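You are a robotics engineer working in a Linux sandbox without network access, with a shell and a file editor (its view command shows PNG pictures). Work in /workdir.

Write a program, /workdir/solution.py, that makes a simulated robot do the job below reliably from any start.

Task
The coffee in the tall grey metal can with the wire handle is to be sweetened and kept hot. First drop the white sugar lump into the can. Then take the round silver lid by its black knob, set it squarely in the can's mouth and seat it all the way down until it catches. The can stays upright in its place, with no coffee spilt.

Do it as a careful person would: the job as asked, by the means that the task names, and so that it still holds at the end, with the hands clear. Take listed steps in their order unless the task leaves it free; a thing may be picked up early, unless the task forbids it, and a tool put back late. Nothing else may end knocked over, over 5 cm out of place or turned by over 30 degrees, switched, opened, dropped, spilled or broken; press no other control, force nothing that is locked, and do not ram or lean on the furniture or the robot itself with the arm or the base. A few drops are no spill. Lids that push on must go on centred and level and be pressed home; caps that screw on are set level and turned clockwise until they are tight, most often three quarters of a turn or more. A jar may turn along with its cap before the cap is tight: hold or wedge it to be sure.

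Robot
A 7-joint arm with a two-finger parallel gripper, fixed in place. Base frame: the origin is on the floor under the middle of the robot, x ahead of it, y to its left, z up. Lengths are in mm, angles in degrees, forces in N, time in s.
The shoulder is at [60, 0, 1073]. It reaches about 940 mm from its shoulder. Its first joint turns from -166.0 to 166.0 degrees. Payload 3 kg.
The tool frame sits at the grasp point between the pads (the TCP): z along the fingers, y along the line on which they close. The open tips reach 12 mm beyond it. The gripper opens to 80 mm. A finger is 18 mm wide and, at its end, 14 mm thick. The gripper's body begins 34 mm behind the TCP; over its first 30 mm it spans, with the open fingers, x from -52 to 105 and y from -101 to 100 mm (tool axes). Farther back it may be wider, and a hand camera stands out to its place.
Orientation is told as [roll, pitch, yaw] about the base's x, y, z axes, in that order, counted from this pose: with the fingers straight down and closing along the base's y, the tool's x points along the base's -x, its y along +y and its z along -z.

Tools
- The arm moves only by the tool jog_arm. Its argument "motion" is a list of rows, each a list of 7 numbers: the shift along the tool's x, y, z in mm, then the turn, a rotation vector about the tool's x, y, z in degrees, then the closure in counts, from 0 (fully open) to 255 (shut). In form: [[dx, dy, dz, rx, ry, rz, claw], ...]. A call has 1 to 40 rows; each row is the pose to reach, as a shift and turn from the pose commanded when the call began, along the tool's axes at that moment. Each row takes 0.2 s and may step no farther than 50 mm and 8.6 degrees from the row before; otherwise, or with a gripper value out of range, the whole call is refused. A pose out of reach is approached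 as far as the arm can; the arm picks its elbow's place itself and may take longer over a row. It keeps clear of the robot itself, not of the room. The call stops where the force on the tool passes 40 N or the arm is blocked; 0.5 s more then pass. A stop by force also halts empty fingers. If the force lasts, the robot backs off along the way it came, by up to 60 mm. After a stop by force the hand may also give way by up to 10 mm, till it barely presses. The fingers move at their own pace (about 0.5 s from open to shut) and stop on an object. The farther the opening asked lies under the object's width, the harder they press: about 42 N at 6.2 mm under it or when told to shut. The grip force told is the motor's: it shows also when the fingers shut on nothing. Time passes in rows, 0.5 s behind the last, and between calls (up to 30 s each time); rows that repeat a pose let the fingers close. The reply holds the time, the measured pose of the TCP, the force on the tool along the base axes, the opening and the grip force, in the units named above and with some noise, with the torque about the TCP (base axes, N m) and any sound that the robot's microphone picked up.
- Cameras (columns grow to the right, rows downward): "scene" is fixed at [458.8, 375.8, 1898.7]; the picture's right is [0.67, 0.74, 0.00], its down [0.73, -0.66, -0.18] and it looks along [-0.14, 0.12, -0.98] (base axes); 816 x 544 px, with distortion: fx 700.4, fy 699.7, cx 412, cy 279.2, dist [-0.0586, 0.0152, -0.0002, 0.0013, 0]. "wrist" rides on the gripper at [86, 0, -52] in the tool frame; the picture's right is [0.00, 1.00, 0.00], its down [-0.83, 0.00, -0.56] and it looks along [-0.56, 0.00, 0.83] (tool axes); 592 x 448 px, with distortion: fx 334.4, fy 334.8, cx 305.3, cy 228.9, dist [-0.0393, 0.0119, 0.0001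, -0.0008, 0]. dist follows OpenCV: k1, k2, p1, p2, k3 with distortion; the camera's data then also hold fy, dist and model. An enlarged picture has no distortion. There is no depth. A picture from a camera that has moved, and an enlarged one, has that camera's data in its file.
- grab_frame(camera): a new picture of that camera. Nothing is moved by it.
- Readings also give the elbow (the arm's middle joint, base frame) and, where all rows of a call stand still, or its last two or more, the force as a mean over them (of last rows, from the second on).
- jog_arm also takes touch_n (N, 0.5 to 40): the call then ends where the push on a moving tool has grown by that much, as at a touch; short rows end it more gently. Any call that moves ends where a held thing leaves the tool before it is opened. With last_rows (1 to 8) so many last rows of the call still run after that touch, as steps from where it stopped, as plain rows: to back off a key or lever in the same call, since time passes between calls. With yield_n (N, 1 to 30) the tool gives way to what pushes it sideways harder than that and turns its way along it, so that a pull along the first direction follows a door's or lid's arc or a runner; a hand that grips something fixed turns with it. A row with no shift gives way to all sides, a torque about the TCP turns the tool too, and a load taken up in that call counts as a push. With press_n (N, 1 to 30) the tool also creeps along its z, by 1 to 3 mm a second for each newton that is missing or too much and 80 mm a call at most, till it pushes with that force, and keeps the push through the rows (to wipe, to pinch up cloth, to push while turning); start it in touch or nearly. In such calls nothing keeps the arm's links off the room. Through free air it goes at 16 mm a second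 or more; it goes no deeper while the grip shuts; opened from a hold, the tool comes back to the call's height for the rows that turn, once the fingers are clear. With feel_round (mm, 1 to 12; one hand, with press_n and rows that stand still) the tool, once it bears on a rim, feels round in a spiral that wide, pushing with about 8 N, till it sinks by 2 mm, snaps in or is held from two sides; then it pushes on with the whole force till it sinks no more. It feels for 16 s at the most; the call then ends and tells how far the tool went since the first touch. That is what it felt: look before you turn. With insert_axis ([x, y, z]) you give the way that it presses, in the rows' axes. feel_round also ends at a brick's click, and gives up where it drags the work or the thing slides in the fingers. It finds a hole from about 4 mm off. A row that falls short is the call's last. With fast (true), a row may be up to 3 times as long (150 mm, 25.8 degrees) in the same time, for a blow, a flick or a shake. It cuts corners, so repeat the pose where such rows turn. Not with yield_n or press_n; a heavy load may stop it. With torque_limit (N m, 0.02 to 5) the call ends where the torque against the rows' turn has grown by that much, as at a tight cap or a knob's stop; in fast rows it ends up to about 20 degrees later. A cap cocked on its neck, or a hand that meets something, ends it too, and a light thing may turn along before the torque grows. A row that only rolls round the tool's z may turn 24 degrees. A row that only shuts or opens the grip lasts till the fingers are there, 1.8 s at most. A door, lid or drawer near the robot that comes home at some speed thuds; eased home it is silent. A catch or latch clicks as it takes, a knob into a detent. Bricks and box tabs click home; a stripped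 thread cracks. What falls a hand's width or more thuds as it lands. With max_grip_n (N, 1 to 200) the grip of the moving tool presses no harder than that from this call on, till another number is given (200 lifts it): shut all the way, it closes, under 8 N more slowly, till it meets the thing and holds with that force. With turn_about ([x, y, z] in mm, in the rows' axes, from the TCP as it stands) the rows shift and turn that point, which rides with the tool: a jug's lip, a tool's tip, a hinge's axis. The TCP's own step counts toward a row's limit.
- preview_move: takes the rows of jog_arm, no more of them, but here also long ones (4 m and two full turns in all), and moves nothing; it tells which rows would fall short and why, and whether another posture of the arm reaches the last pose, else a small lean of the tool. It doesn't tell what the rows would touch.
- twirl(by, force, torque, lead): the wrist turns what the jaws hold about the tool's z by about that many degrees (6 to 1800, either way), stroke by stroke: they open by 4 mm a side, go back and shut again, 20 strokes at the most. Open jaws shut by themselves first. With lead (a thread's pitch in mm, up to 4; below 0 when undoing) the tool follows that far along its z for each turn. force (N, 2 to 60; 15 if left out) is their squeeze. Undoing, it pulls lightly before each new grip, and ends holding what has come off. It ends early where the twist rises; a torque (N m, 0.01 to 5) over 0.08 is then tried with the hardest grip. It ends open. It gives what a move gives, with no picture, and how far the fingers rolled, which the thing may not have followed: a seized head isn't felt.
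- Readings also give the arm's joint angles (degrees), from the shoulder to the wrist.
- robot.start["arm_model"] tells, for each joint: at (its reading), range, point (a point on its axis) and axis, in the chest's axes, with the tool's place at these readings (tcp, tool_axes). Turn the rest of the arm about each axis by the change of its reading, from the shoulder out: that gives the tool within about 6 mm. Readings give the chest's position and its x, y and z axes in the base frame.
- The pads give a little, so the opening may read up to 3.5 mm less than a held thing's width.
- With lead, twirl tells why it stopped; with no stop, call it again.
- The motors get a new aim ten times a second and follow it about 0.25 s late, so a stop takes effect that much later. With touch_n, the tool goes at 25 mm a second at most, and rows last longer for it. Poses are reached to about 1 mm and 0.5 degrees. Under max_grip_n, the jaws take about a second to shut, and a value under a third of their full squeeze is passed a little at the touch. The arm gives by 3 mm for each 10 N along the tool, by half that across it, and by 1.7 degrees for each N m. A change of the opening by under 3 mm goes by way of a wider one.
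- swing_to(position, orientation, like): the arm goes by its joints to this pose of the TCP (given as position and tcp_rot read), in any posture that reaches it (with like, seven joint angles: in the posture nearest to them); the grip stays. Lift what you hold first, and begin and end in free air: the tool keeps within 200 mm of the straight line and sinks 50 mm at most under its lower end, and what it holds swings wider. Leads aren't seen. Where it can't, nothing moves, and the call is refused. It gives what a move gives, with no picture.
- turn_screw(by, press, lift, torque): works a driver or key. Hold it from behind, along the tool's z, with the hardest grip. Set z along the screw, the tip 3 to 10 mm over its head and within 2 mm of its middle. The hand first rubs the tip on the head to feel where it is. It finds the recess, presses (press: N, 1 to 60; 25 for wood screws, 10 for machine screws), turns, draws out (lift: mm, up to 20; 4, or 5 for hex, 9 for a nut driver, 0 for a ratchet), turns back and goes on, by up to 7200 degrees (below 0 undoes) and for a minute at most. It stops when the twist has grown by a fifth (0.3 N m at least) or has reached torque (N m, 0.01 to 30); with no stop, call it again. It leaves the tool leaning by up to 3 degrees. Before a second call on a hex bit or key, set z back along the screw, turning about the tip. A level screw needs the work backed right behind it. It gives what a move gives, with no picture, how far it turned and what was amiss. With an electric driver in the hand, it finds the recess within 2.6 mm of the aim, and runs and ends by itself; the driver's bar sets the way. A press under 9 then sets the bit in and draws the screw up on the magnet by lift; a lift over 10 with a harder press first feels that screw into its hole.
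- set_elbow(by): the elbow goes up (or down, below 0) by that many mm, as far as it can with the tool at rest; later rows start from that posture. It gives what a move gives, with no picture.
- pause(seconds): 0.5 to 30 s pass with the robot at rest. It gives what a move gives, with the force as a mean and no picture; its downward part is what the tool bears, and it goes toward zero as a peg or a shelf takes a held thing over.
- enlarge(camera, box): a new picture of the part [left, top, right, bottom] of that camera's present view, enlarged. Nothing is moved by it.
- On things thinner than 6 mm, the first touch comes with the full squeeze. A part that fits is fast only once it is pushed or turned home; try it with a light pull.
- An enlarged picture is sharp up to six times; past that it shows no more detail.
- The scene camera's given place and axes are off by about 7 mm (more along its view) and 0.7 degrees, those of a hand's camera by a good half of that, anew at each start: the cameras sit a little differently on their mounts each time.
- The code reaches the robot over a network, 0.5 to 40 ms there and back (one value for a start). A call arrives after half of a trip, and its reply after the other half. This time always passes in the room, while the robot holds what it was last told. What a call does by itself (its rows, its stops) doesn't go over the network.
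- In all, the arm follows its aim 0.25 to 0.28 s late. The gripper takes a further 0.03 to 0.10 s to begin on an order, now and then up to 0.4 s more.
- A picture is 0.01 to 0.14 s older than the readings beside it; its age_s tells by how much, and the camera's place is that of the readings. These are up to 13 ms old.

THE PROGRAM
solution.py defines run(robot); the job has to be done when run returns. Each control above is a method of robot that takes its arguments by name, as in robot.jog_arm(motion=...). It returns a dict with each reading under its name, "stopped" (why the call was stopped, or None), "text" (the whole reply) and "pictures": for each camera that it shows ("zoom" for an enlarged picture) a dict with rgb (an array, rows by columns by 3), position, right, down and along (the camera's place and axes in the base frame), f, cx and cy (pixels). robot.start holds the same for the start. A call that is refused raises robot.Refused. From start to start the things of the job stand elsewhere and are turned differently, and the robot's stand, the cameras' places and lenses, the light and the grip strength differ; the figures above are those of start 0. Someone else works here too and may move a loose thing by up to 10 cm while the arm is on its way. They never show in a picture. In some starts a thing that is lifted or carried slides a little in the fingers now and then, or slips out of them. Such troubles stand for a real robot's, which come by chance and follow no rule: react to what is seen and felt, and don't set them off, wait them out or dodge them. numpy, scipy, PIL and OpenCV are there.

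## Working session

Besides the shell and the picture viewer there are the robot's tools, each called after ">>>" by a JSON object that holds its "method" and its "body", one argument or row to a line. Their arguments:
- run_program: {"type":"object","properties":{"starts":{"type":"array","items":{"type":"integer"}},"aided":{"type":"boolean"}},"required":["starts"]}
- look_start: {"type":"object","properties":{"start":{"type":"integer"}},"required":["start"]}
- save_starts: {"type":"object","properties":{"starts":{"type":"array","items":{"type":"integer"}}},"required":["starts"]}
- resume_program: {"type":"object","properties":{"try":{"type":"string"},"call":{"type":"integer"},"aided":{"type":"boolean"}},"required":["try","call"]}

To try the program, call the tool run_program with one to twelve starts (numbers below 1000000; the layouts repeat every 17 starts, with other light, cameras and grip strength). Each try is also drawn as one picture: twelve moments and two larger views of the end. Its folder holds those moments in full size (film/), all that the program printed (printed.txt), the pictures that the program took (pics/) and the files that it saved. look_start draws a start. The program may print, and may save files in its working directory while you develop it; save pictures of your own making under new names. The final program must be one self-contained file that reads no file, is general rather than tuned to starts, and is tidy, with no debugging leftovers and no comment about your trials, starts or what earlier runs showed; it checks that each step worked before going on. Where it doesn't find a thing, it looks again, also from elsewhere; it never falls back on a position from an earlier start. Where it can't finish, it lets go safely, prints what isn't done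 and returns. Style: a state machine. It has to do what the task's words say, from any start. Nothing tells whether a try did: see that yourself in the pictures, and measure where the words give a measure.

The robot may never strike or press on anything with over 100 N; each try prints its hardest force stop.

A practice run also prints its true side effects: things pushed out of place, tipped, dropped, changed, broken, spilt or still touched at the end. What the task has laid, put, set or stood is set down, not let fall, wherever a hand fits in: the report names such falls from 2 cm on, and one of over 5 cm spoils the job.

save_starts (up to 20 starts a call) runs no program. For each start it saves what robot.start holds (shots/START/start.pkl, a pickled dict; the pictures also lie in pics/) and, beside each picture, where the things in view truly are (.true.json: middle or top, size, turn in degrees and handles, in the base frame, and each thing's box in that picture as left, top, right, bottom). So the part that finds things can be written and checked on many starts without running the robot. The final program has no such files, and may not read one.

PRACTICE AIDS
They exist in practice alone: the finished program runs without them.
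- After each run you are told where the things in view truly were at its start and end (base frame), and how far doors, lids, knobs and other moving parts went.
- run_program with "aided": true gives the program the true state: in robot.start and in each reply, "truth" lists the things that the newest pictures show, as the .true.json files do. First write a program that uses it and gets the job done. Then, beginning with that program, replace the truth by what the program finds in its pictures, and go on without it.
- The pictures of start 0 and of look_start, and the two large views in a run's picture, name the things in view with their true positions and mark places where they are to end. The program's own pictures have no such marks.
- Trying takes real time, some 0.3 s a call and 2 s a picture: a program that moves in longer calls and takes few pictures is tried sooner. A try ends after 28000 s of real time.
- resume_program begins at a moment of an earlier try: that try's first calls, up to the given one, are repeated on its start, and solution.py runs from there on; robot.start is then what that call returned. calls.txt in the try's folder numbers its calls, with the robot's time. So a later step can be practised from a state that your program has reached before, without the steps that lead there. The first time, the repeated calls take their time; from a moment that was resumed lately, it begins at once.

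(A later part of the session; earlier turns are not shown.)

```bash
cd /workdir && cat dev/p1_head.py dev/p2_fit.py
```

```text
"""Drop the sugar lump into the coffee can, then press the lid onto the can.

The scene camera tells roughly where things are. The wrist camera, whose
mount is calibrated on the can's rim, measures each thing right before it is
used. Lengths are in mm, angles in degrees, forces in N; base frame.
"""
import itertools
import math

import cv2
import numpy as np
from scipy import ndimage
from scipy.optimize import least_squares
from scipy.spatial.transform import Rotation

# The things. The lid's place is the middle of its knob's widest ring, the can's
# is the middle of its rim, and the lump's is its own middle.
LID_R = 47.5
KNOB_R = 11.5
STEM_R = 4.8
STEM_DROP = 14.8        # from the lid's place down to the foot of the knob's stem,
EDGE_DROP = 20.0        # to the lid's upper edge,
LID_DROP = 26.0         # and to its underside
RIM_R = 43.5
CAN_R = 62.0
CAN_HEIGHT = 170.0
LUMP_WIDTH = 18.0
LUMP_HEIGHT = 14.0

# The heights within which a worktop is searched.
WORKTOP_RANGE = (730.0, 970.0)

UP = np.array([0.0, 0.0, 1.0])
FINGERS_DOWN = np.diag([-1.0, 1.0, -1.0])


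# ------------------------------------------------------------------ geometry

def turn(rotvec):
    return Rotation.from_rotvec(rotvec, degrees=True).as_matrix()


def heading(angle):
    return np.array([math.cos(math.radians(angle)), math.sin(math.radians(angle)), 0.0])


def circle(radius, count=48):
    angles = np.arange(count) * 2 * np.pi / count
    return radius * np.c_[np.cos(angles), np.sin(angles), np.zeros(count)]


def at_height(point, z):
    return np.array([point[0], point[1], z], float)


def apart(a, b):
    """The horizontal distance between two points."""
    return math.hypot(a[0] - b[0], a[1] - b[1])


def tool_axes(yaw, pitch=0.0):
    """Fingers down; the wrist camera looks towards yaw, and pitch raises its gaze."""
    return turn(yaw * UP) @ turn([0.0, -pitch, 0.0]) @ FINGERS_DOWN


def angle_between(a, b):
    return math.degrees(Rotation.from_matrix(a.T @ b).magnitude())


# ------------------------------------------------------------------ pictures

class View:
    """A picture with its camera; mount is a correction (shift, turn) in camera axes."""

    def __init__(self, picture, mount=np.zeros(6)):
        self.picture = picture
        self.rgb = np.asarray(picture["rgb"], np.float32)
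        self.grey = self.rgb.mean(2)
        self.focal = np.array([picture["f"], picture.get("fy", picture["f"])])
        self.middle = np.array([picture["cx"], picture["cy"]])
        self.dist = np.array(picture.get("dist", np.zeros(5)), float)
        self.given_position = np.array(picture["position"], float)
        axes = np.array([picture["right"], picture["down"], picture["along"]], float).T
        self.given_axes = Rotation.from_matrix(axes).as_matrix()
        self.remount(mount)

    def remount(self, mount):
        self.position = self.given_position + self.given_axes @ mount[:3]
        self.axes = self.given_axes @ turn(mount[3:])

    def project(self, points):
        """Pixels of points; those far outside the view get a place off the picture."""
        local = (np.asarray(points, float) - self.position) @ self.axes
        depth = np.maximum(local[..., 2], 1e-3)
        x = np.clip(local[..., 0] / depth, -2, 2)
        y = np.clip(local[..., 1] / depth, -2, 2)
        k1, k2, p1, p2, k3 = self.dist
        r2 = x * x + y * y
        gain = 1 + r2 * (k1 + r2 * (k2 + r2 * k3))
        u = x * gain + 2 * p1 * x * y + p2 * (r2 + 2 * x * x)
        v = y * gain + 2 * p2 * x * y + p1 * (r2 + 2 * y * y)
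        return np.stack([u, v], -1) * self.focal + self.middle

    def pixels(self, uv):
        """Grey values at pixels, NaN where covered or outside the picture."""
        return ndimage.map_coordinates(self.grey, [uv[..., 1], uv[..., 0]], order=1, cval=np.nan)

    def shade(self, points):
        return self.pixels(self.project(points))

    def cover(self, points):
        """Blanks the part of the picture that a convex body with these corners hides."""
        mask = np.zeros(self.grey.shape, np.uint8)
        cv2.fillConvexPoly(mask, cv2.convexHull(np.round(self.project(points)).astype(np.int32)), 1)
        self.grey[mask > 0] = np.nan

    def along_ray(self, point, z):
        """The point at height z that is seen in the same place as the given one."""
        ray = point - self.position
        return self.position + ray * (z - self.position[2]) / ray[2]

    def pixel_size(self, point):
        return np.linalg.norm(point - self.position) / self.focal[0]


class Plan:
    """A view redrawn to scale as if seen from above, true for the height of centre."""

    def __init__(self, view, centre, half, step):
        offsets = np.arange(-half, half + step / 2, step)
        x, y = np.meshgrid(centre[0] + offsets, centre[1] + offsets)
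        self.step = step
        self.points = np.stack([x, y, np.full_like(x, centre[2])], -1)
        uv = view.project(self.points).astype(np.float32)
        rows, columns = view.grey.shape
        self.seen = (uv >= 0).all(-1) & (uv <= [columns - 1, rows - 1]).all(-1)
        self.rgb = cv2.remap(view.rgb, uv, None, cv2.INTER_LINEAR, borderMode=cv2.BORDER_REPLICATE)
        self.grey = self.rgb.mean(2)

    def blur(self, image, sigma):
        return cv2.GaussianBlur(image, (0, 0), sigma / self.step)

    def disc(self, radius):
        size = 2 * round(radius / self.step) + 1
        return cv2.getStructuringElement(cv2.MORPH_ELLIPSE, (size, size))

    def ring_mean(self, image, inner, outer):
        reach = math.ceil(outer / self.step)
        distance = np.hypot(*np.mgrid[-reach:reach + 1, -reach:reach + 1]) * self.step
        kernel = ((distance >= inner) & (distance <= outer)).astype(np.float32)
        return cv2.filter2D(image, -1, kernel / kernel.sum())

    def peaks(self, response, spacing, count):
        """The places of the highest local maxima of a response."""
        top = (response == cv2.dilate(response, self.disc(spacing))) & self.seen & (response > 0)
        return self.points[top][np.argsort(-response[top])[:count]]


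def contrast(bright, dark):
    """Between -1 and 1, whatever the exposure; 0 where nothing is seen."""
    return np.nan_to_num((bright - dark) / (bright + dark + 20.0))


def climb(score, start, step, dimensions=2):
    """Moves a point over a shrinking grid to the best score nearby: (score, point)."""
    best = (score(start), start)
    for size in (step, step / 2, step / 4):
        for _ in range(3):
            moves = size * np.r_[np.eye(3)[:dimensions], -np.eye(3)[:dimensions]]
            trial = max(((score(best[1] + m), best[1] + m) for m in moves), key=lambda t: t[0])
            if trial[0] <= best[0]:
                break
            best = trial
    return best


def ranked(found, least, spacing):
    """The points of (score, point) pairs, best first, without weak ones and doubles."""
    points = []
    for score, point in sorted(found, key=lambda t: -t[0]):
        if score >= least and all(apart(point, other) > spacing for other in points):
            points.append(point)
    return points


# ------------------------------------------------------- finding things roughly

RING = circle(1.0)


def lid_score(view, centre):
    """A smooth bright disc with a sharp edge and a dark knob over its middle."""
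    margin = max(2.5, 1.8 * view.pixel_size(centre))
    radii = np.array([30.0, 37.0, LID_R - margin, LID_R + margin])
    inner, middle, edge, outside = view.shade(centre - EDGE_DROP * UP + radii[:, None, None] * RING)
    knob = view.shade(centre + 2 * UP + 6.0 * RING[::6])
    if np.isnan(outside).mean() > 0.4 or np.isnan(knob).any():
        return 0.0
    sharp = np.clip(abs(contrast(edge, outside)) / 0.25, 0, 1).mean()
    rough = abs(contrast(inner, middle)) + abs(contrast(middle, edge))
    dark = contrast(np.nanmedian(middle), np.percentile(knob, 75))
    return sharp * (1 - np.clip(rough / 0.3, 0, 1).mean()) * np.clip(dark / 0.35, 0, 1)


def find_lid(view, around, half, heights):
    """Places where the lid may be, best first."""
    plan = Plan(view, at_height(around, np.mean(heights)), half, 2.0)
    knobs = contrast(plan.ring_mean(plan.grey, 15, 30), plan.ring_mean(plan.grey, 0, 7))
    found = []
    for knob in plan.peaks(knobs, 12, 40):
        places = [view.along_ray(knob, z + 2) - 2 * UP for z in heights]
        found.append(max(((lid_score(view, p), p) for p in places), key=lambda t: t[0]))
    found.sort(key=lambda t: -t[0])
    return ranked([climb(lambda p: lid_score(view, p), p, 3.0) for _, p in found[:5]], 0.25, 30)


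def rim_score(view, centre):
    """A thin bright ring."""
    pixel = view.pixel_size(centre)
    radii = RIM_R + np.array([-1.0, 0.0, 1.0]) * max(3.0, 2.6 * pixel)
    inside, rim, outside = view.shade(centre + radii[:, None, None] * RING)
    ridge = 0.7 * contrast(rim, inside) + 0.3 * contrast(rim, outside)
    ridge = np.minimum(ridge, 2 * np.minimum(contrast(rim, inside), contrast(rim, outside)))
    return np.clip(ridge / 0.2, -0.3, 1).mean()


def coffee_score(view, centre):
    """How much of the mouth shows something nearly black."""
    inside = view.shade(centre + np.array([6.0, 14.0, 22.0, 30.0])[:, None, None] * RING)
    black = 0.16 * np.nanpercentile(view.grey[::4, ::4], 80)
    return np.mean(np.nan_to_num(inside, nan=255.0) < black)


def find_can(view, around, half, heights):
    """Places where the can's rim may be, best first."""
    found = []
    level = np.mean(heights)
    plan = Plan(view, at_height(around, level), half, 1.25)
    lines = contrast(plan.grey, cv2.morphologyEx(plan.grey, cv2.MORPH_OPEN, plan.disc(4)))
    lines = np.minimum(lines, 0.2).astype(np.float32) * plan.seen
    for z in heights:
        radius = RIM_R * (view.position[2] - level) / (view.position[2] - z)
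        rings = (plan.ring_mean(lines, radius - 1.3, radius + 1.3)
                 - plan.ring_mean(lines, radius - 16, radius - 4))
        for point in plan.peaks(rings, 10, 4):
            score, point = climb(lambda p: rim_score(view, p), view.along_ray(point, z), 1.0)
            found.append((score * (0.6 + min(0.4, coffee_score(view, point))), point))
    return ranked(found, 0.28, 40)


def lump_score(view, centre):
    """A small, evenly white patch with darker things all round it."""
    inside = view.shade(centre + np.array([2.0, 5.5])[:, None, None] * RING[::4])
    slant = apart(centre, view.position) / (view.position[2] - centre[2])
    outside = view.shade(centre + (np.array([16.0, 21.0]) + 6 * slant)[:, None, None] * RING)
    if np.isnan(inside).any() or np.isnan(outside).mean() > 0.4:
        return 0.0
    u, v = np.round(view.project(centre)).astype(int)
    colour = view.rgb[v, u]
    white = np.clip(2.0 - (colour.max() - colour.min()) / (0.22 * colour.max() + 1), 0, 1)
    return white * contrast(np.percentile(inside, 15), np.nanpercentile(outside, 80))


def find_lump(view, around, half):
    """Places at the height of around where the lump may be, best first."""
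    plan = Plan(view, around, half, 1.5)
    white = plan.blur(plan.rgb.min(2), 1.0)
    core = plan.blur(cv2.erode(white, plan.disc(4.5)), 1.5)
    blobs = (core - plan.ring_mean(white, 18, 26)).astype(np.float32)
    found = [climb(lambda p: lump_score(view, p), p, 2.0) for p in plan.peaks(blobs, 12, 20)]
    return ranked(found, 0.1, 15)


# ------------------------------------------------------ measuring things finely

class Fit:
    """A measured pose; support is the share of the outline that lies on a seen edge."""

    def __init__(self, centre, axes=np.eye(3), support=0.0):
        self.centre = np.array(centre, float)
        self.axes = axes
        self.support = support
        self.mount = None
        self.shape = None

    @property
    def tilt(self):
        return math.degrees(math.acos(min(1.0, self.axes[2, 2])))

    @property
    def yaw(self):
        return math.degrees(math.atan2(self.axes[1, 0], self.axes[0, 0]))


class Rim:
    """The can's rim, a bright line."""
    is_line = True

    def outline(self, view, fit):
        outward = circle(1.0, 96)
        return RIM_R * outward, np.cross(UP, outward)


class KnobbedDisc:
    """The lid's bright edge and, from close by, the near side of its dark knob and stem."""
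    is_line = False

    def outline(self, view, fit):
        outward = circle(1.0, 96)
        points, bright_to_dark = [LID_R * outward - EDGE_DROP * UP], [outward]
        if view.pixel_size(fit.centre) < 0.5:
            sight = at_height(fit.axes.T @ (view.position - fit.centre), 0)
            facing = outward[::2] @ sight / np.linalg.norm(sight)
            ring = outward[::2][(facing > 0.1) & (facing < 0.82)]
            stem = outward[::2][facing > 0.3]
            points += [KNOB_R * ring, STEM_R * stem - STEM_DROP * UP]
            bright_to_dark += [-ring, -stem]
        return np.concatenate(points), np.cross(UP, np.concatenate(bright_to_dark))


class Block:
    """The silhouette of a box."""
    is_line = False

    def __init__(self, size):
        self.size = np.array(size)
        self.corners = np.array(list(itertools.product((-0.5, 0.5), repeat=3))) * size

    def outline(self, view, fit):
        uv = view.project(fit.centre + self.corners @ fit.axes.T).astype(np.float32)
        hull = self.corners[cv2.convexHull(uv, clockwise=True, returnPoints=False).ravel()]
        points, tangents = [], []
        for a, b in zip(hull, np.roll(hull, -1, 0)):
            ends = view.project(fit.centre + np.array([a, b]) @ fit.axes.T)
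            share = np.linalg.norm(ends[1] - ends[0]) * view.pixel_size(fit.centre) / self.size[0]
            for t in np.linspace(0.18, 0.82, min(10, round(8 * share))):
                points.append(a + t * (b - a))
                tangents.append((b - a) / np.linalg.norm(b - a))
        return np.reshape(points, (-1, 3)), np.reshape(tangents, (-1, 3))


RIM = Rim()
LID = KnobbedDisc()
FLAT_LUMP = Block((LUMP_WIDTH, LUMP_WIDTH, LUMP_HEIGHT))
LUMP_ON_SIDE = Block((LUMP_WIDTH, LUMP_HEIGHT, LUMP_WIDTH))


def trace(view, shape, fit, reach):
    """Seeks the outline within reach (mm) of its predicted place.

    Returns the points of the shape that should show, their normals and found
    places in the picture, and which of them were found.
    """
    body, tangents = shape.outline(view, fit)
    points = fit.centre + body @ fit.axes.T
    uv = view.project(points)
    along = view.project(points + 0.5 * tangents @ fit.axes.T) - uv
    normals = along[:, ::-1] * [-1, 1] / (np.linalg.norm(along, axis=1, keepdims=True) + 1e-9)
    pixel = view.pixel_size(fit.centre)
    span = round(4 * max(2.0, reach / pixel))
    side = round(4 * max(2.5, 2.4 / pixel)) if shape.is_line else 8
    offsets = np.arange(-span - side, span + side + 1) / 4
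    profile = view.pixels(uv[:, None] + offsets[:, None] * normals[:, None])
    shows = np.isfinite(profile).all(1)
    profile = np.nan_to_num(profile)
    level = ndimage.gaussian_filter1d(profile, 16, axis=1) + 20
    if shape.is_line:
        smooth = ndimage.gaussian_filter1d(profile, side / 4, axis=1)
        flanks = np.maximum(np.roll(smooth, side, 1), np.roll(smooth, -side, 1))
        strength = (smooth - flanks) / level
    else:
        strength = -12 * ndimage.gaussian_filter1d(profile, 3, axis=1, order=1) / level
    strength = strength[:, side:-side]
    best = strength.argmax(1)
    found = (strength.max(1) > 0.06) & (best > 0) & (best < 2 * span)
    places = uv + (best[:, None] - span) / 4 * normals
    return body[shows], normals[shows], places[shows], found[shows]


def fit_shape(views, shape, guess, spread, reaches, calibrate=False):
    """Fits a shape's pose to its outline in the views.

    spread: how far the guess is trusted, as three shifts and three turns.
    reaches: how far the outline is sought in each round.
    calibrate: also fits the mount of the camera that took all the views.
    """
    spread = np.r_[spread, [4.0] * 3, [0.5] * 3] if calibrate else np.array(spread, float)

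    def posed(x):
        change = x * spread
        fit = Fit(guess.centre + change[:3], turn(change[3:6]) @ guess.axes)
        fit.shape = shape
        if calibrate:
            fit.mount = change[6:]
            for view in views:
                view.remount(fit.mount)
        return fit

    def misses(x, traces):
        fit = posed(x)
        return [((view.project(fit.centre + body @ fit.axes.T) - places) * normals).sum(1)[found]
                for view, (body, normals, places, found) in zip(views, traces)]

    def residuals(x, traces, scale):
        miss = np.concatenate(misses(x, traces))
        return np.r_[np.sign(miss) * scale * np.sqrt(np.log1p((miss / scale) ** 2)), x]

    x = np.zeros(len(spread))
    for reach in reaches:
        fit = posed(x)
        traces = [trace(view, shape, fit, reach) for view in views]
        if min(len(body) for body, *_ in traces) < 12:
            return fit
        scale = max(0.7, 0.25 * reach / views[0].pixel_size(fit.centre))
        x = least_squares(residuals, x, args=(traces, scale), max_nfev=25).x
    supports = [np.sum(abs(miss) < max(1.0, 0.5 / view.pixel_size(fit.centre))) / len(body)
                for view, miss, (body, *_) in zip(views, misses(x, traces), traces)]
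    fit = posed(x)
    fit.support = min(supports)
    return fit


def best_fit(fits, least):
    """The fit with the most support, if that is enough; a later one must be clearly better."""
    best = None
    for fit in fits:
        if fit.support >= (least if best is None else best.support + 0.04):
            best = fit
            if fit.support > 0.95:
                break
    return best


def spot_can(view, around, half, heights):
    fits = (fit_shape([view], RIM, Fit(place), [20, 20, np.ptp(heights) + 1, 0, 0, 0], (5, 3, 2))
            for place in find_can(view, around, half, heights)[:3])
    return best_fit(fits, 0.55)


def spot_lid(view, around, half, heights):
    tilt = 10 if view.pixel_size(at_height(around, np.mean(heights))) < 1.3 else 0
    fits = (fit_shape([view], LID, Fit(place), [30, 30, 80, tilt, tilt, 0], (8, 5, 3, 2))
            for place in find_lid(view, around, half, heights)[:3])
    return best_fit(fits, 0.6)


def spot_lump(view, around, half, height_spread):
    ways = [(FLAT_LUMP, yaw) for yaw in (0, 30, 60)] + [(LUMP_ON_SIDE, yaw) for yaw in (0, 45, 90, 135)]
    fits = (fit_shape([view], shape, Fit(place, turn(yaw * UP)), [8, 8, height_spread, 0, 0, 40], (7, 4, 2, 1.5))
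            for place in find_lump(view, around, half)[:6] for shape, yaw in ways)
    return best_fit(fits, 0.8)
```

```bash
cd /workdir && cat dev/p3_arm.py
```

```text
# ------------------------------------------------------------------- the arm

TIP_REACH = 12.0        # of the fingertips beyond the TCP
FULL_OPENING = 80.0


class Pose:
    """A place and axes of the tool."""

    def __init__(self, position, axes):
        self.position = np.array(position, float)
        self.axes = axes

    def shifted(self, shift):
        return Pose(self.position + shift, self.axes)

    def backed_off(self, distance):
        return self.shifted(-distance * self.axes[:, 2])

    def towards(self, other, share):
        rotvec = Rotation.from_matrix(other.axes @ self.axes.T).as_rotvec(degrees=True)
        return Pose(self.position + share * (other.position - self.position),
                    turn(share * rotvec) @ self.axes)

    def line_to(self, goal, step):
        """Poses up to the goal, each at most one step and 8 degrees from the last."""
        count = math.ceil(max(np.linalg.norm(goal.position - self.position) / step,
                              angle_between(self.axes, goal.axes) / 8.0, 1))
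        return [self.towards(goal, (i + 1) / count) for i in range(count)]

    def to_base(self, points):
        return self.position + np.asarray(points) @ self.axes.T


class Arm:
    """Moves in base coordinates, and keeps the latest readings."""

    def __init__(self, robot):
        self.robot = robot
        self.mount = np.zeros(6)
        self.claw = 0
        self.sounds = ""
        self.read(robot.start)
        self.aim = self.pose
        model = robot.start["arm_model"]
        shoulder, elbow, wrist = (np.array(model["point"][i]) for i in (1, 3, 5))
        along = np.array(model["tool_axes"]) @ (wrist - model["tcp"])
        self.shoulder = shoulder + robot.start["chest position"]
        self.span = np.linalg.norm(elbow - shoulder) + np.linalg.norm(wrist - elbow)
        self.wrist_behind = abs(along[2])
        self.wrist_aside = math.hypot(along[0], along[1])

    def read(self, reply):
        rotation = Rotation.from_euler("xyz", reply["tcp_rot"], degrees=True)
        self.pose = Pose(reply["position"], rotation.as_matrix() @ FINGERS_DOWN)
        self.opening = reply["gripper_width"]
        self.force = np.array(reply.get("mean force", reply["wrist_force"]), float)
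        self.stopped = reply["stopped"]
        self.sounds += " " + str(reply.get("heard") or "")

    def bearing(self, point):
        return math.degrees(math.atan2(point[1] - self.shoulder[1], point[0] - self.shoulder[0]))

    def slack(self, pose):
        """How far the arm is from being stretched at a pose."""
        to_shoulder = self.shoulder - pose.backed_off(self.wrist_behind).position
        along = to_shoulder @ pose.axes[:, 2]
        across = math.sqrt(max(0.0, to_shoulder @ to_shoulder - along ** 2))
        return self.span - math.hypot(along, across - self.wrist_aside)

    def within_reach(self, pose):
        """The pose, drawn in towards the shoulder as far as needed."""
        inward = -heading(self.bearing(pose.position))
        while self.slack(pose) < 15 and apart(pose.position, self.shoulder) > 300:
            pose = pose.shifted(4 * inward)
        return pose

    def jog(self, poses, **options):
        """Runs through the poses as rows; tells whether all of them ran."""
        for first in range(0, len(poses), 40):
            rows = []
            for pose in poses[first:first + 40]:
                shift = self.aim.axes.T @ (pose.position - self.aim.position)
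                rotvec = Rotation.from_matrix(self.aim.axes.T @ pose.axes).as_rotvec(degrees=True)
                rows.append([*map(float, shift), *map(float, rotvec), self.claw])
            self.read(self.robot.jog_arm(motion=rows, **options))
            astray = np.linalg.norm(self.pose.position - pose.position) > 8
            self.aim = self.pose if self.stopped or astray else pose
            if self.stopped:
                return False
        return True

    def move(self, *waypoints, step=40.0):
        """Goes along straight lines, and comes to rest at the last waypoint."""
        poses = [pose for a, b in zip((self.aim, *waypoints), waypoints) for pose in a.line_to(b, step)]
        return self.jog(poses + poses[-1:] * 2)

    def settle(self, goal, tolerance=1.0):
        """Goes to a pose and takes out what the arm misses it by."""
        for _ in range(3):
            if not self.move(goal, step=20.0):
                return False
            if (np.linalg.norm(self.pose.position - goal.position) < tolerance
                    and angle_between(self.pose.axes, goal.axes) < 0.6):
                break
            self.aim = self.pose
        return True

    def feel_to(self, goal):
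        """Goes slowly to a pose, the last bit slowest; tells whether it touched nothing."""
        distance = np.linalg.norm(goal.position - self.aim.position)
        near = self.aim.towards(goal, 1 - 14 / max(distance, 14))
        return self.jog(self.aim.line_to(near, 5.0) + near.line_to(goal, 2.0) + [goal] * 2, touch_n=3.0)

    def press(self, force, rows, **options):
        self.jog([self.aim] * rows, press_n=force, **options)
        self.aim = self.pose

    def set_opening(self, opening):
        """The fingers take this opening during the next move."""
        self.claw = round(255 * (1 - opening / FULL_OPENING))

    def grip(self, opening, **options):
        self.set_opening(opening)
        self.jog([self.aim] * 2, **options)

    def look(self, camera="wrist"):
        picture = self.robot.grab_frame(camera=camera)["pictures"][camera]
        if camera == "scene":
            return View(picture)
        view = View(picture, self.mount)
        for side in (-1, 1):
            view.cover(self.pose.to_base([(x, side * (self.opening / 2 + y), z) for x in (-10, 10)
                                          for y, z in ((-1, 13), (16, 13), (-1, -30), (42, -30))]))
        return view


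# ------------------------------------------------------------ choosing a grasp

def grid(xs, ys, z):
    return np.array([(x, y, z) for x in xs for y in ys], float)


HAND_BODY = np.r_[grid((-30, 0, 30), np.linspace(-101, 101, 13), -34),      # palm
                  grid((-52,), (-22, 0, 22), -36),                           # box on its back
                  grid((55, 80, 105), (-24, 0, 24), -38)]                    # camera


def fingertips(opening):
    ys = opening / 2 + np.array([0.0, 7.0, 14.0])
    return grid((-9, 0, 9), np.r_[ys, -ys], TIP_REACH)


def cylinder_gap(points, top, radius):
    """Distances from an upright cylinder with that top; below 0 inside it."""
    across = np.hypot(*(points[:, :2] - top[:2]).T) - radius
    above = points[:, 2] - top[2]
    return np.hypot(np.maximum(across, 0), np.maximum(above, 0)) + np.minimum(np.maximum(across, above), 0)


class Surroundings:
    """What stands around a thing: known cylinders, and whatever doesn't look like worktop."""
    CLUTTER_HEIGHT = 28.0

    def __init__(self, view, centre, radius, ground, cylinders):
        self.ground = ground
        self.cylinders = cylinders
        self.plan = plan = Plan(view, at_height(centre, ground + 10), 180, 2.0)
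        red, green, blue = np.moveaxis(plan.blur(plan.rgb, 3.0), 2, 0)
        total = red + green + blue + 30
        looks = np.dstack([(green - red) / total / 0.055, (green - blue) / total / 0.06,
                           np.log(total) / 0.9])
        distance = np.hypot(*np.moveaxis(plan.points[..., :2] - centre[:2], 2, 0))
        worktop = np.median(looks[(distance > radius) & (distance < radius + 30)], axis=0)
        clutter = (np.linalg.norm(looks - worktop, axis=2) > 1) & (distance > radius) & plan.seen
        for top, width in cylinders:
            clutter &= np.hypot(*np.moveaxis(plan.points[..., :2] - top[:2], 2, 0)) > width + 6
        self.clutter = cv2.morphologyEx(clutter.astype(np.uint8), cv2.MORPH_OPEN, plan.disc(2))
        self.free = cv2.distanceTransform(1 - self.clutter, cv2.DIST_L2, 3) * plan.step

    def free_radius(self, points):
        cells = (points[:, :2] - self.plan.points[0, 0, :2]) / self.plan.step
        return ndimage.map_coordinates(self.free, cells.T[::-1], order=1, mode="nearest")

    def gap(self, points):
        """The least distance of the points from anything that stands on the ground."""
        above = np.maximum(points[:, 2] - self.ground - self.CLUTTER_HEIGHT, 0)
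        gaps = [np.hypot(self.free_radius(points), above)]
        gaps += [cylinder_gap(points, top, radius) for top, radius in self.cylinders]
        return np.min(gaps)

    def risk(self, path, opening):
        """A cost for how closely the hand passes things on a path that ends in a grasp."""
        poses = [a.towards(b, share) for a, b in zip(path, path[1:]) for share in (0.25, 0.5, 0.75, 1)]
        body = np.concatenate([pose.to_base(HAND_BODY) for pose in poses])
        tips = np.concatenate([pose.to_base(fingertips(opening)) for pose in poses])
        body_gap = min(self.gap(body), body[:, 2].min() - self.ground)
        overhang = np.mean(self.free_radius(path[-1].to_base(HAND_BODY)) < 5)
        return max(0, 16 - body_gap) ** 2 / 4 + max(0, 10 - self.gap(tips)) ** 2 / 2 + 10 * overhang
```

```bash
cd /workdir && cat dev/p4_job.py
```

```text
# ----------------------------------------------------------- the loose things

class Lump:
    name = "sugar lump"
    opening = 34.0
    squeeze = 15.0
    widths = (9.0, 27.0)
    radius = 18.0
    hover = 50.0

    def spot(self, view, around, half, worktop):
        for rise, spread in ((7, 3), (30, 20), (65, 20)):
            fit = spot_lump(view, at_height(around, worktop + rise), half, spread)
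            if fit is not None:
                return fit
        return None

    def refit(self, view, fit, reach):
        """Its pose, if it is still within reach (mm) of an earlier fit."""
        ways = ((FLAT_LUMP, 0), (LUMP_ON_SIDE, 0), (LUMP_ON_SIDE, 90))
        fits = (fit_shape([view], shape, Fit(fit.centre + rise * reach * UP, turn(yaw * UP) @ fit.axes),
                          [5, 5, reach, 0, 0, 10], (reach, 3, 2, 1.5))
                for (shape, yaw), rise in itertools.product(ways, (0, -1, 1)))
        return best_fit(fits, 0.6)

    def ground(self, fit):
        return fit.centre[2] - fit.shape.size[2] / 2

    def yaws(self, fit):
        """The yaws at which the fingers meet two faces, each with a cost."""
        return [(fit.yaw + side + skew, abs(skew)) for side in range(0, 360, 90) for skew in (0, -10, 10)]

    def grasp(self, fit, yaw, pitch):
        axes = tool_axes(yaw, pitch)
        lowest = (fingertips(self.opening) @ axes.T)[:, 2].min()
        rise = self.ground(fit) + 4.0 - lowest - fit.centre[2]
        return Pose(fit.centre - axes[:, 2] * rise / -axes[2, 2], axes)


class Lid:
    name = "lid"
    opening = 46.0
    squeeze = 200.0
    widths = (6.0, 26.0)
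    radius = LID_R + 8
    hover = 45.0

    def spot(self, view, around, half, worktop):
        for low, high in ((-10, 120), (120, 320)):
            fit = spot_lid(view, around, half, worktop + np.arange(low, high, 12.0))
            if fit is not None:
                return fit
        return None

    def refit(self, view, fit, reach):
        """Its pose, if it is still within reach (mm) of an earlier fit."""
        return best_fit([fit_shape([view], LID, fit, [reach] * 3 + [4, 4, 0], (reach, 4, 2, 1.5))], 0.55)

    def ground(self, fit):
        return fit.centre[2] - LID_DROP

    def yaws(self, fit):
        return [(yaw, 0) for yaw in range(0, 360, 15)]

    def grasp(self, fit, yaw, pitch):
        normal = fit.axes[:, 2] if fit.tilt > 3 else UP
        return Pose(fit.centre - normal, upright(normal).T @ tool_axes(yaw, pitch))


def upright(normal):
    """The shortest turn that brings a direction to the vertical."""
    axis = np.cross(normal, UP)
    size = np.linalg.norm(axis)
    return turn(axis / max(size, 1e-9) * math.degrees(math.atan2(size, normal[2])))


# ---------------------------------------------------------- the state machine

class Job:
    """Each state is a method that does one step, checks it and returns the next state."""
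    MOST_VISITS = 10
    TRAVEL_HEIGHT = 75.0    # of the TCP above the can's rim
    SEARCH_HALF = 950.0

    def __init__(self, robot):
        self.arm = Arm(robot)
        self.first_scene = View(robot.start["pictures"]["scene"])
        self.lump, self.lid = Lump(), Lid()
        self.thing = self.lump      # the thing being fetched
        self.places = {}            # where each loose thing was last seen
        self.worktop = None
        self.can = None
        self.sighting = None        # the thing's latest fit, and the view from above
        self.overview = None
        self.choice = None          # yaw and pitch of the grasp
        self.blocked = []           # choices at which the hand touched something
        self.path = []              # from the travel height down to the grasp
        self.lid_in_hand = None
        self.may_be_in_can = False
        self.repeats = 0            # earlier visits to the present state with this thing
        self.sweetened = False
        self.closed = False

    def run(self):
        state, visits = self.survey, {}
        while state is not None:
            key = (state.__name__, self.thing.name)
            visits[key] = visits.get(key, 0) + 1
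            self.repeats = visits[key] - 1
            if visits[key] > self.MOST_VISITS:
                state = self.give_up(f"too many tries at '{state.__name__}' with the {self.thing.name}")
                continue
            try:
                state = state()
            except self.arm.robot.Refused as refusal:
                state = self.give_up(f"a move was refused: {refusal}")
        if not self.sweetened:
            print("Not done: the sugar lump is not in the can.")
        if not self.closed:
            print("Not done: the lid is not seated on the can.")
        if self.sweetened and self.closed:
            print("Done: the sugar is in the coffee and the lid has caught.")

    # Helpers

    @property
    def travel_z(self):
        return self.can[2] + self.TRAVEL_HEIGHT

    def other_side(self):
        """A swing of the hand, so that each new look is from elsewhere."""
        return (0, 30, -30, 55, -55)[self.repeats % 5]

    def holding(self):
        return self.arm.claw == 255 and self.thing.widths[0] < self.arm.opening < self.thing.widths[1]

    def rise(self):
        """Takes the hand up to the travel height, back along its path if it came by one."""
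        arm = self.arm
        z = arm.pose.position[2]
        way = [pose for pose in reversed(self.path[:-1]) if pose.position[2] > z + 3]
        if not way and self.can is not None and z < self.travel_z - 10:
            way = [arm.within_reach(Pose(at_height(arm.aim.position, self.travel_z), arm.aim.axes))]
        arrived = not way or arm.move(*way)
        if arrived:
            self.path = []
        return arrived

    def travel(self, goal):
        """Goes to a pose without passing under the travel height on the way."""
        arm = self.arm
        if not self.rise():
            return False
        way = [arm.within_reach(goal)]
        if arm.pose.position[2] > goal.position[2] + 60:
            way.insert(0, Pose(at_height(arm.aim.position, goal.position[2] + 50), arm.aim.axes))
        return arm.move(*way)

    def above(self, point, before, z, swing=0.0, pitch=0.0):
        """A pose short of a point, with the wrist camera turned to it."""
        yaw = self.arm.bearing(point) + swing
        return Pose(at_height(point, z) - before * heading(yaw), tool_axes(yaw, pitch))

    def stand_back(self, bearing):
        z = self.arm.pose.position[2] if self.can is None else self.travel_z + 60
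        place = at_height(self.arm.shoulder + 400 * heading(bearing), z)
        self.travel(Pose(place, tool_axes(bearing)))

    def views_around(self, first=None):
        """Pictures of the whole place, with the arm standing elsewhere each time."""
        arm = self.arm
        yield first or arm.look("scene")
        bearing = arm.bearing(arm.pose.position if self.can is None else self.can)
        for swing in (15, 45, -20):
            self.stand_back(bearing + swing)
            yield arm.look("scene")
            yield arm.look()

    def over_can(self, height):
        """Holds the tool over the can, tilted as the thing in the fingers needs it."""
        goal = self.above(self.can, 0, self.can[2] + height, pitch=self.choice[1])
        return self.travel(goal)

    def track_can(self, view):
        """Updates the can's place from a view of its rim; tells whether it showed."""
        fit = fit_shape([view], RIM, Fit(self.can), [4, 4, 0, 0, 0, 0], (6, 3, 2))
        if fit.support < 0.6:
            return False
        self.can = fit.centre
        return True

    def see_held_lid(self, view):
        """Measures the lid in the fingers, which it may have slid in."""
        pose = self.arm.pose
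        guess = Fit(pose.to_base(self.lid_in_hand.centre), pose.axes @ self.lid_in_hand.axes)
        swings = ((0, 0), (8, 0), (-8, 0), (0, 8), (0, -8), (0, 18), (0, -18))
        guesses = (Fit(guess.centre, turn(pose.axes[:, :2] @ swing) @ guess.axes) for swing in swings)
        fit = best_fit((fit_shape([view], LID, guess, [3, 3, 4, 8, 8, 0], (6, 4, 2, 1.5))
                        for guess in guesses), 0.55)
        if fit is not None:
            self.lid_in_hand = Fit(pose.axes.T @ (fit.centre - pose.position), pose.axes.T @ fit.axes)
        return fit

    def seating_pose(self, height):
        """The tool's pose that holds the lid level and centred, so high above its seat."""
        axes = self.arm.aim.axes
        axes = upright(axes @ self.lid_in_hand.axes[:, 2]) @ axes
        return Pose(self.can + (LID_DROP + height) * UP - axes @ self.lid_in_hand.centre, axes)

    def give_up(self, reason):
        """Sets down what is held where it was taken from, and takes the hand away."""
        print(f"Giving up: {reason}.")
        arm = self.arm
        try:
            if self.holding():
                top, hover, grasp = self.way_down(self.sighting, *self.choice)
                if self.travel(top) and arm.move(hover):
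                    arm.feel_to(grasp.shifted(-3 * UP))
                arm.grip(self.thing.opening)
                self.path = [top, hover, grasp]
            if self.can is not None:
                self.stand_back(arm.bearing(self.can) + 15)
        except arm.robot.Refused as refusal:
            print(f"The hand could not be withdrawn: {refusal}")

    def way_down(self, fit, yaw, pitch):
        """The poses at the travel height, just over the thing, and at the grasp."""
        grasp = self.thing.grasp(fit, yaw, pitch)
        hover = grasp.backed_off(self.thing.hover)
        top = Pose(at_height(hover.position, max(self.travel_z, hover.position[2])), grasp.axes)
        distance = apart(top.position, self.can)
        if hover.position[2] < self.can[2] and distance < 190:
            top = top.shifted((190 / distance - 1) * at_height(top.position - self.can, 0))
        return [self.arm.within_reach(top), hover, grasp]

    def choose_grasp(self, fit):
        """The yaw and pitch that are in reach and keep the hand clearest; None if none is."""
        cylinders = [(self.can, CAN_R + 2), (self.can - CAN_HEIGHT * UP, CAN_R + 28)]
        if self.thing is self.lump:
            lid = self.places[self.lid]
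            cylinders += [(lid - STEM_DROP * UP, LID_R), (lid + 6 * UP, KNOB_R)]
        near = Surroundings(self.overview, fit.centre, self.thing.radius,
                            self.thing.ground(fit), cylinders)
        bearing = self.arm.bearing(fit.centre)
        options = []
        for (yaw, cost), pitch in itertools.product(self.thing.yaws(fit), (0, 6, 12, 18, 25)):
            swing = (yaw - bearing + 180) % 360 - 180
            path = self.way_down(fit, yaw, pitch)
            slack = min(self.arm.slack(pose) for pose in path)
            if abs(swing) > 105 or slack < 6:
                continue
            cost += near.risk(path, self.thing.opening) + pitch + abs(swing) / 15 + max(0, 15 - slack)
            cost += sum(200 * math.exp(-(angle_between(path[-1].axes, axes) / 20) ** 2)
                        for axes in self.blocked)
            options.append((cost, (yaw, pitch)))
        return min(options)[1] if options else None

    # States: getting to know the place

    def survey(self):
        """Finds the lid, which also gives the worktop's height, and the can."""
        middle = self.arm.shoulder
        for view in self.views_around(self.first_scene):
            if self.worktop is None:
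                lid = spot_lid(view, middle, self.SEARCH_HALF, LID_DROP + np.arange(*WORKTOP_RANGE, 15.0))
                if lid is None:
                    continue
                self.places[self.lid] = lid.centre
                self.worktop = self.lid.ground(lid)
            can = spot_can(view, middle, self.SEARCH_HALF, self.can_heights())
            if can is not None:
                self.can = can.centre
                lump = self.lump.spot(view, middle, self.SEARCH_HALF, self.worktop)
                if lump is not None:
                    self.places[self.lump] = lump.centre
                return self.measure_can
        return self.give_up("the lid was not found" if self.worktop is None else "the can was not found")

    def can_heights(self):
        return self.worktop + CAN_HEIGHT + np.arange(-10, 140, 15.0)

    def search_can(self):
        for view in self.views_around():
            can = spot_can(view, self.arm.shoulder, self.SEARCH_HALF, self.can_heights())
            if can is not None:
                self.can = at_height(can.centre, self.can[2])
                if not self.arm.mount.any():
                    return self.measure_can
                self.travel(self.above(self.can, -10, self.can[2] + 95))
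                can = spot_can(self.arm.look(), self.can, 90, [self.can[2]])
                self.can = self.can if can is None else at_height(can.centre, self.can[2])
                return self.carry if self.holding() else self.look_down
        return self.give_up("the can was not found")

    def measure_can(self):
        """Looks at the rim from four sides, which also calibrates the wrist camera."""
        arm = self.arm
        self.travel(self.above(self.can, 25, self.can[2] + 85, self.other_side()))
        views = [arm.look()]
        rim = spot_can(views[0], self.can, 150, self.can[2] + np.arange(-48, 49, 3.0))
        if rim is None:
            return self.search_can
        rise = rim.centre[2] - self.can[2]
        self.can = rim.centre
        for before, swing, pitch in ((35, 0, 28), (0, -55, 0), (0, 55, 0)):
            arm.move(self.above(self.can, before, self.can[2] + 68, swing, pitch))
            views.append(arm.look())
        fit = fit_shape(views, RIM, rim, [10, 10, 10, 0, 0, 0], (12, 8, 4, 2, 1.5), calibrate=True)
        if fit.support < 0.5:
            return self.measure_can
        self.worktop += rise + fit.centre[2] - self.can[2]
        self.can, arm.mount = fit.centre, fit.mount
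        return self.look_down if self.lump in self.places else self.search

    # States: fetching the lump or the lid

    def search(self):
        """Looks everywhere for the thing."""
        for view in self.views_around():
            fit = self.thing.spot(view, self.arm.shoulder, self.SEARCH_HALF, self.worktop)
            if fit is not None:
                self.places[self.thing] = fit.centre
                return self.look_down
        if self.thing is self.lump and self.may_be_in_can:
            return self.sweeten_done
        return self.give_up(f"the {self.thing.name} was not found")

    def look_down(self):
        """Finds the thing from the travel height, and chooses how to grasp it."""
        arm, place = self.arm, self.places[self.thing]
        self.rise()
        arm.set_opening(FULL_OPENING)
        self.travel(self.above(place, 45, max(self.travel_z, place[2] + 100), self.other_side()))
        self.overview = view = arm.look()
        lid = self.lid.spot(view, self.places[self.lid], 170, self.worktop)
        if lid is not None:
            self.places[self.lid] = lid.centre
            if self.thing is self.lump:
                self.worktop = self.lid.ground(lid)
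        fit = lid if self.thing is self.lid else self.lump.spot(view, place, 170, self.worktop)
        if fit is None:
            return self.search
        self.sighting, self.places[self.thing] = fit, fit.centre
        self.choice = self.choose_grasp(fit)
        return self.reach if self.choice else self.give_up(f"the {self.thing.name} is out of reach")

    def reach(self):
        """Brings the open fingers around the thing, looking again on the way and at the end."""
        arm, thing = self.arm, self.thing
        self.path = self.way_down(self.sighting, *self.choice)
        arm.set_opening(thing.opening)
        if not arm.move(*self.path[:2]):
            self.blocked.append(self.path[1].axes)
            return self.look_down
        fit = thing.refit(arm.look(), self.sighting, 8)
        if fit is None:
            return self.look_down
        twist = (fit.yaw - self.sighting.yaw + 45) % 90 - 45 if thing is self.lump else 0
        self.sighting, self.choice = fit, (self.choice[0] + twist, self.choice[1])
        self.path = self.way_down(fit, *self.choice)
        for _ in range(3):
            grasp = self.path[-1]
            if not arm.feel_to(grasp):
                if arm.pose.position[2] > grasp.position[2] + 4:
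                    self.blocked.append(grasp.axes)
                    return self.look_down
                arm.move(arm.pose.shifted(2 * UP))
            fit = thing.refit(arm.look(), fit, 4)
            if fit is None:
                return self.look_down
            self.sighting = fit
            self.path = self.way_down(fit, *self.choice)
            if apart(self.path[-1].position, arm.pose.position) < 1.5:
                break
            arm.aim = arm.pose
        return self.grasp

    def grasp(self):
        arm = self.arm
        arm.grip(0, max_grip_n=self.thing.squeeze)
        if not self.holding():
            arm.grip(self.thing.opening)
            return self.look_down
        if self.thing is self.lid:
            pose, fit = arm.pose, self.sighting
            self.lid_in_hand = Fit(pose.axes.T @ (fit.centre - pose.position), pose.axes.T @ fit.axes)
        self.blocked, arm.sounds = [], ""
        return self.carry

    def carry(self):
        """Takes the thing over the can, and checks that both are where they should be."""
        arm = self.arm
        arrived = self.over_can(self.TRAVEL_HEIGHT if self.thing is self.lump else 92)
        if not self.holding():
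            return self.lost
        if not arrived:
            return self.carry
        view = arm.look()
        if self.thing is self.lid:
            lid = self.see_held_lid(view)
            if lid is None:
                return self.put_back
            view.cover(lid.centre + np.r_[circle(LID_R + 1) - EDGE_DROP * UP, circle(LID_R + 1) - LID_DROP * UP]
                       @ lid.axes.T)
        if not self.track_can(view):
            return self.search_can
        return self.drop_lump if self.thing is self.lump else self.align_lid

    def lost(self):
        """The thing has left the fingers."""
        arm = self.arm
        arm.grip(self.thing.opening)
        position = arm.pose.position
        print(f"The {self.thing.name} slipped out of the fingers.")
        if self.thing is self.lump:
            distance = apart(position, self.can)
            if distance < RIM_R - 20 and position[2] < self.can[2] + 15:
                return self.sweeten_done
            self.may_be_in_can = distance < CAN_R + 20 and "thud" not in arm.sounds
        self.places[self.thing] = at_height(position, self.worktop)
        return self.look_down

    def put_back(self):
        """Sets the thing down where it was taken from, to grasp it anew."""
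        arm = self.arm
        top, hover, grasp = self.way_down(self.sighting, *self.choice)
        if self.travel(top):
            self.path = [top, hover, grasp]
            if arm.move(hover):
                arm.feel_to(grasp.shifted(-3 * UP))
        arm.grip(self.thing.opening)
        return self.look_down

    # States: the sugar

    def drop_lump(self):
        """Lets the lump go inside the can's mouth."""
        arm = self.arm
        axes = tool_axes(arm.bearing(self.can))
        arrived = (arm.move(Pose(self.can + 30 * UP, axes), step=20.0)
                   and arm.feel_to(Pose(self.can - 12 * UP, axes)))
        if not self.holding():
            return self.lost
        if not arrived:
            return self.carry
        arm.grip(arm.opening + 10)
        self.rise()
        arm.grip(0)
        return self.drop_lump if self.holding() else self.sweeten_done

    def sweeten_done(self):
        self.sweetened = True
        self.thing, self.blocked = self.lid, []
        return self.look_down

    # States: the lid

    def align_lid(self):
        """Holds the lid level and centred just over the mouth."""
        arm = self.arm
        for height in (14, 8, 6, 6):
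            arm.settle(self.seating_pose(height))
            if not self.holding():
                return self.lost
            lid = self.see_held_lid(arm.look())
            if lid is None:
                return self.carry
            if height < 10 and apart(lid.centre, self.can) < 1.0 and lid.tilt < 1.5:
                break
        return self.press_lid

    def press_lid(self):
        """Sets the lid on the mouth and presses until it catches."""
        arm = self.arm
        arm.sounds = ""
        arm.feel_to(self.seating_pose(-8))
        if not self.holding():
            return self.lost
        arm.press(min(20 + 5 * self.repeats, 30), 12)
        if "snap" not in arm.sounds and self.holding():
            arm.press(25, 20, feel_round=4)
        arm.press(2, 8)
        if "snap" in arm.sounds and "pop" not in arm.sounds:
            return self.release_lid
        return self.carry if self.holding() else self.lost

    def release_lid(self):
        """Lets go, and sees that the lid has stayed level and centred on the can."""
        arm = self.arm
        arm.grip(self.lid.opening)
        self.rise()
        guess = Fit(self.can + LID_DROP * UP)
        lid = fit_shape([arm.look()], LID, guess, [5, 5, 5, 5, 5, 0], (6, 3, 2))
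        askew = lid.support > 0.5 and (np.linalg.norm(lid.centre - guess.centre) > 5 or lid.tilt > 4)
        if askew or "pop" in arm.sounds:
            self.places[self.lid] = lid.centre
            return self.look_down
        self.closed = True
        return self.withdraw

    def withdraw(self):
        self.stand_back(self.arm.bearing(self.can) + 15)


def run(robot):
    Job(robot).run()
```

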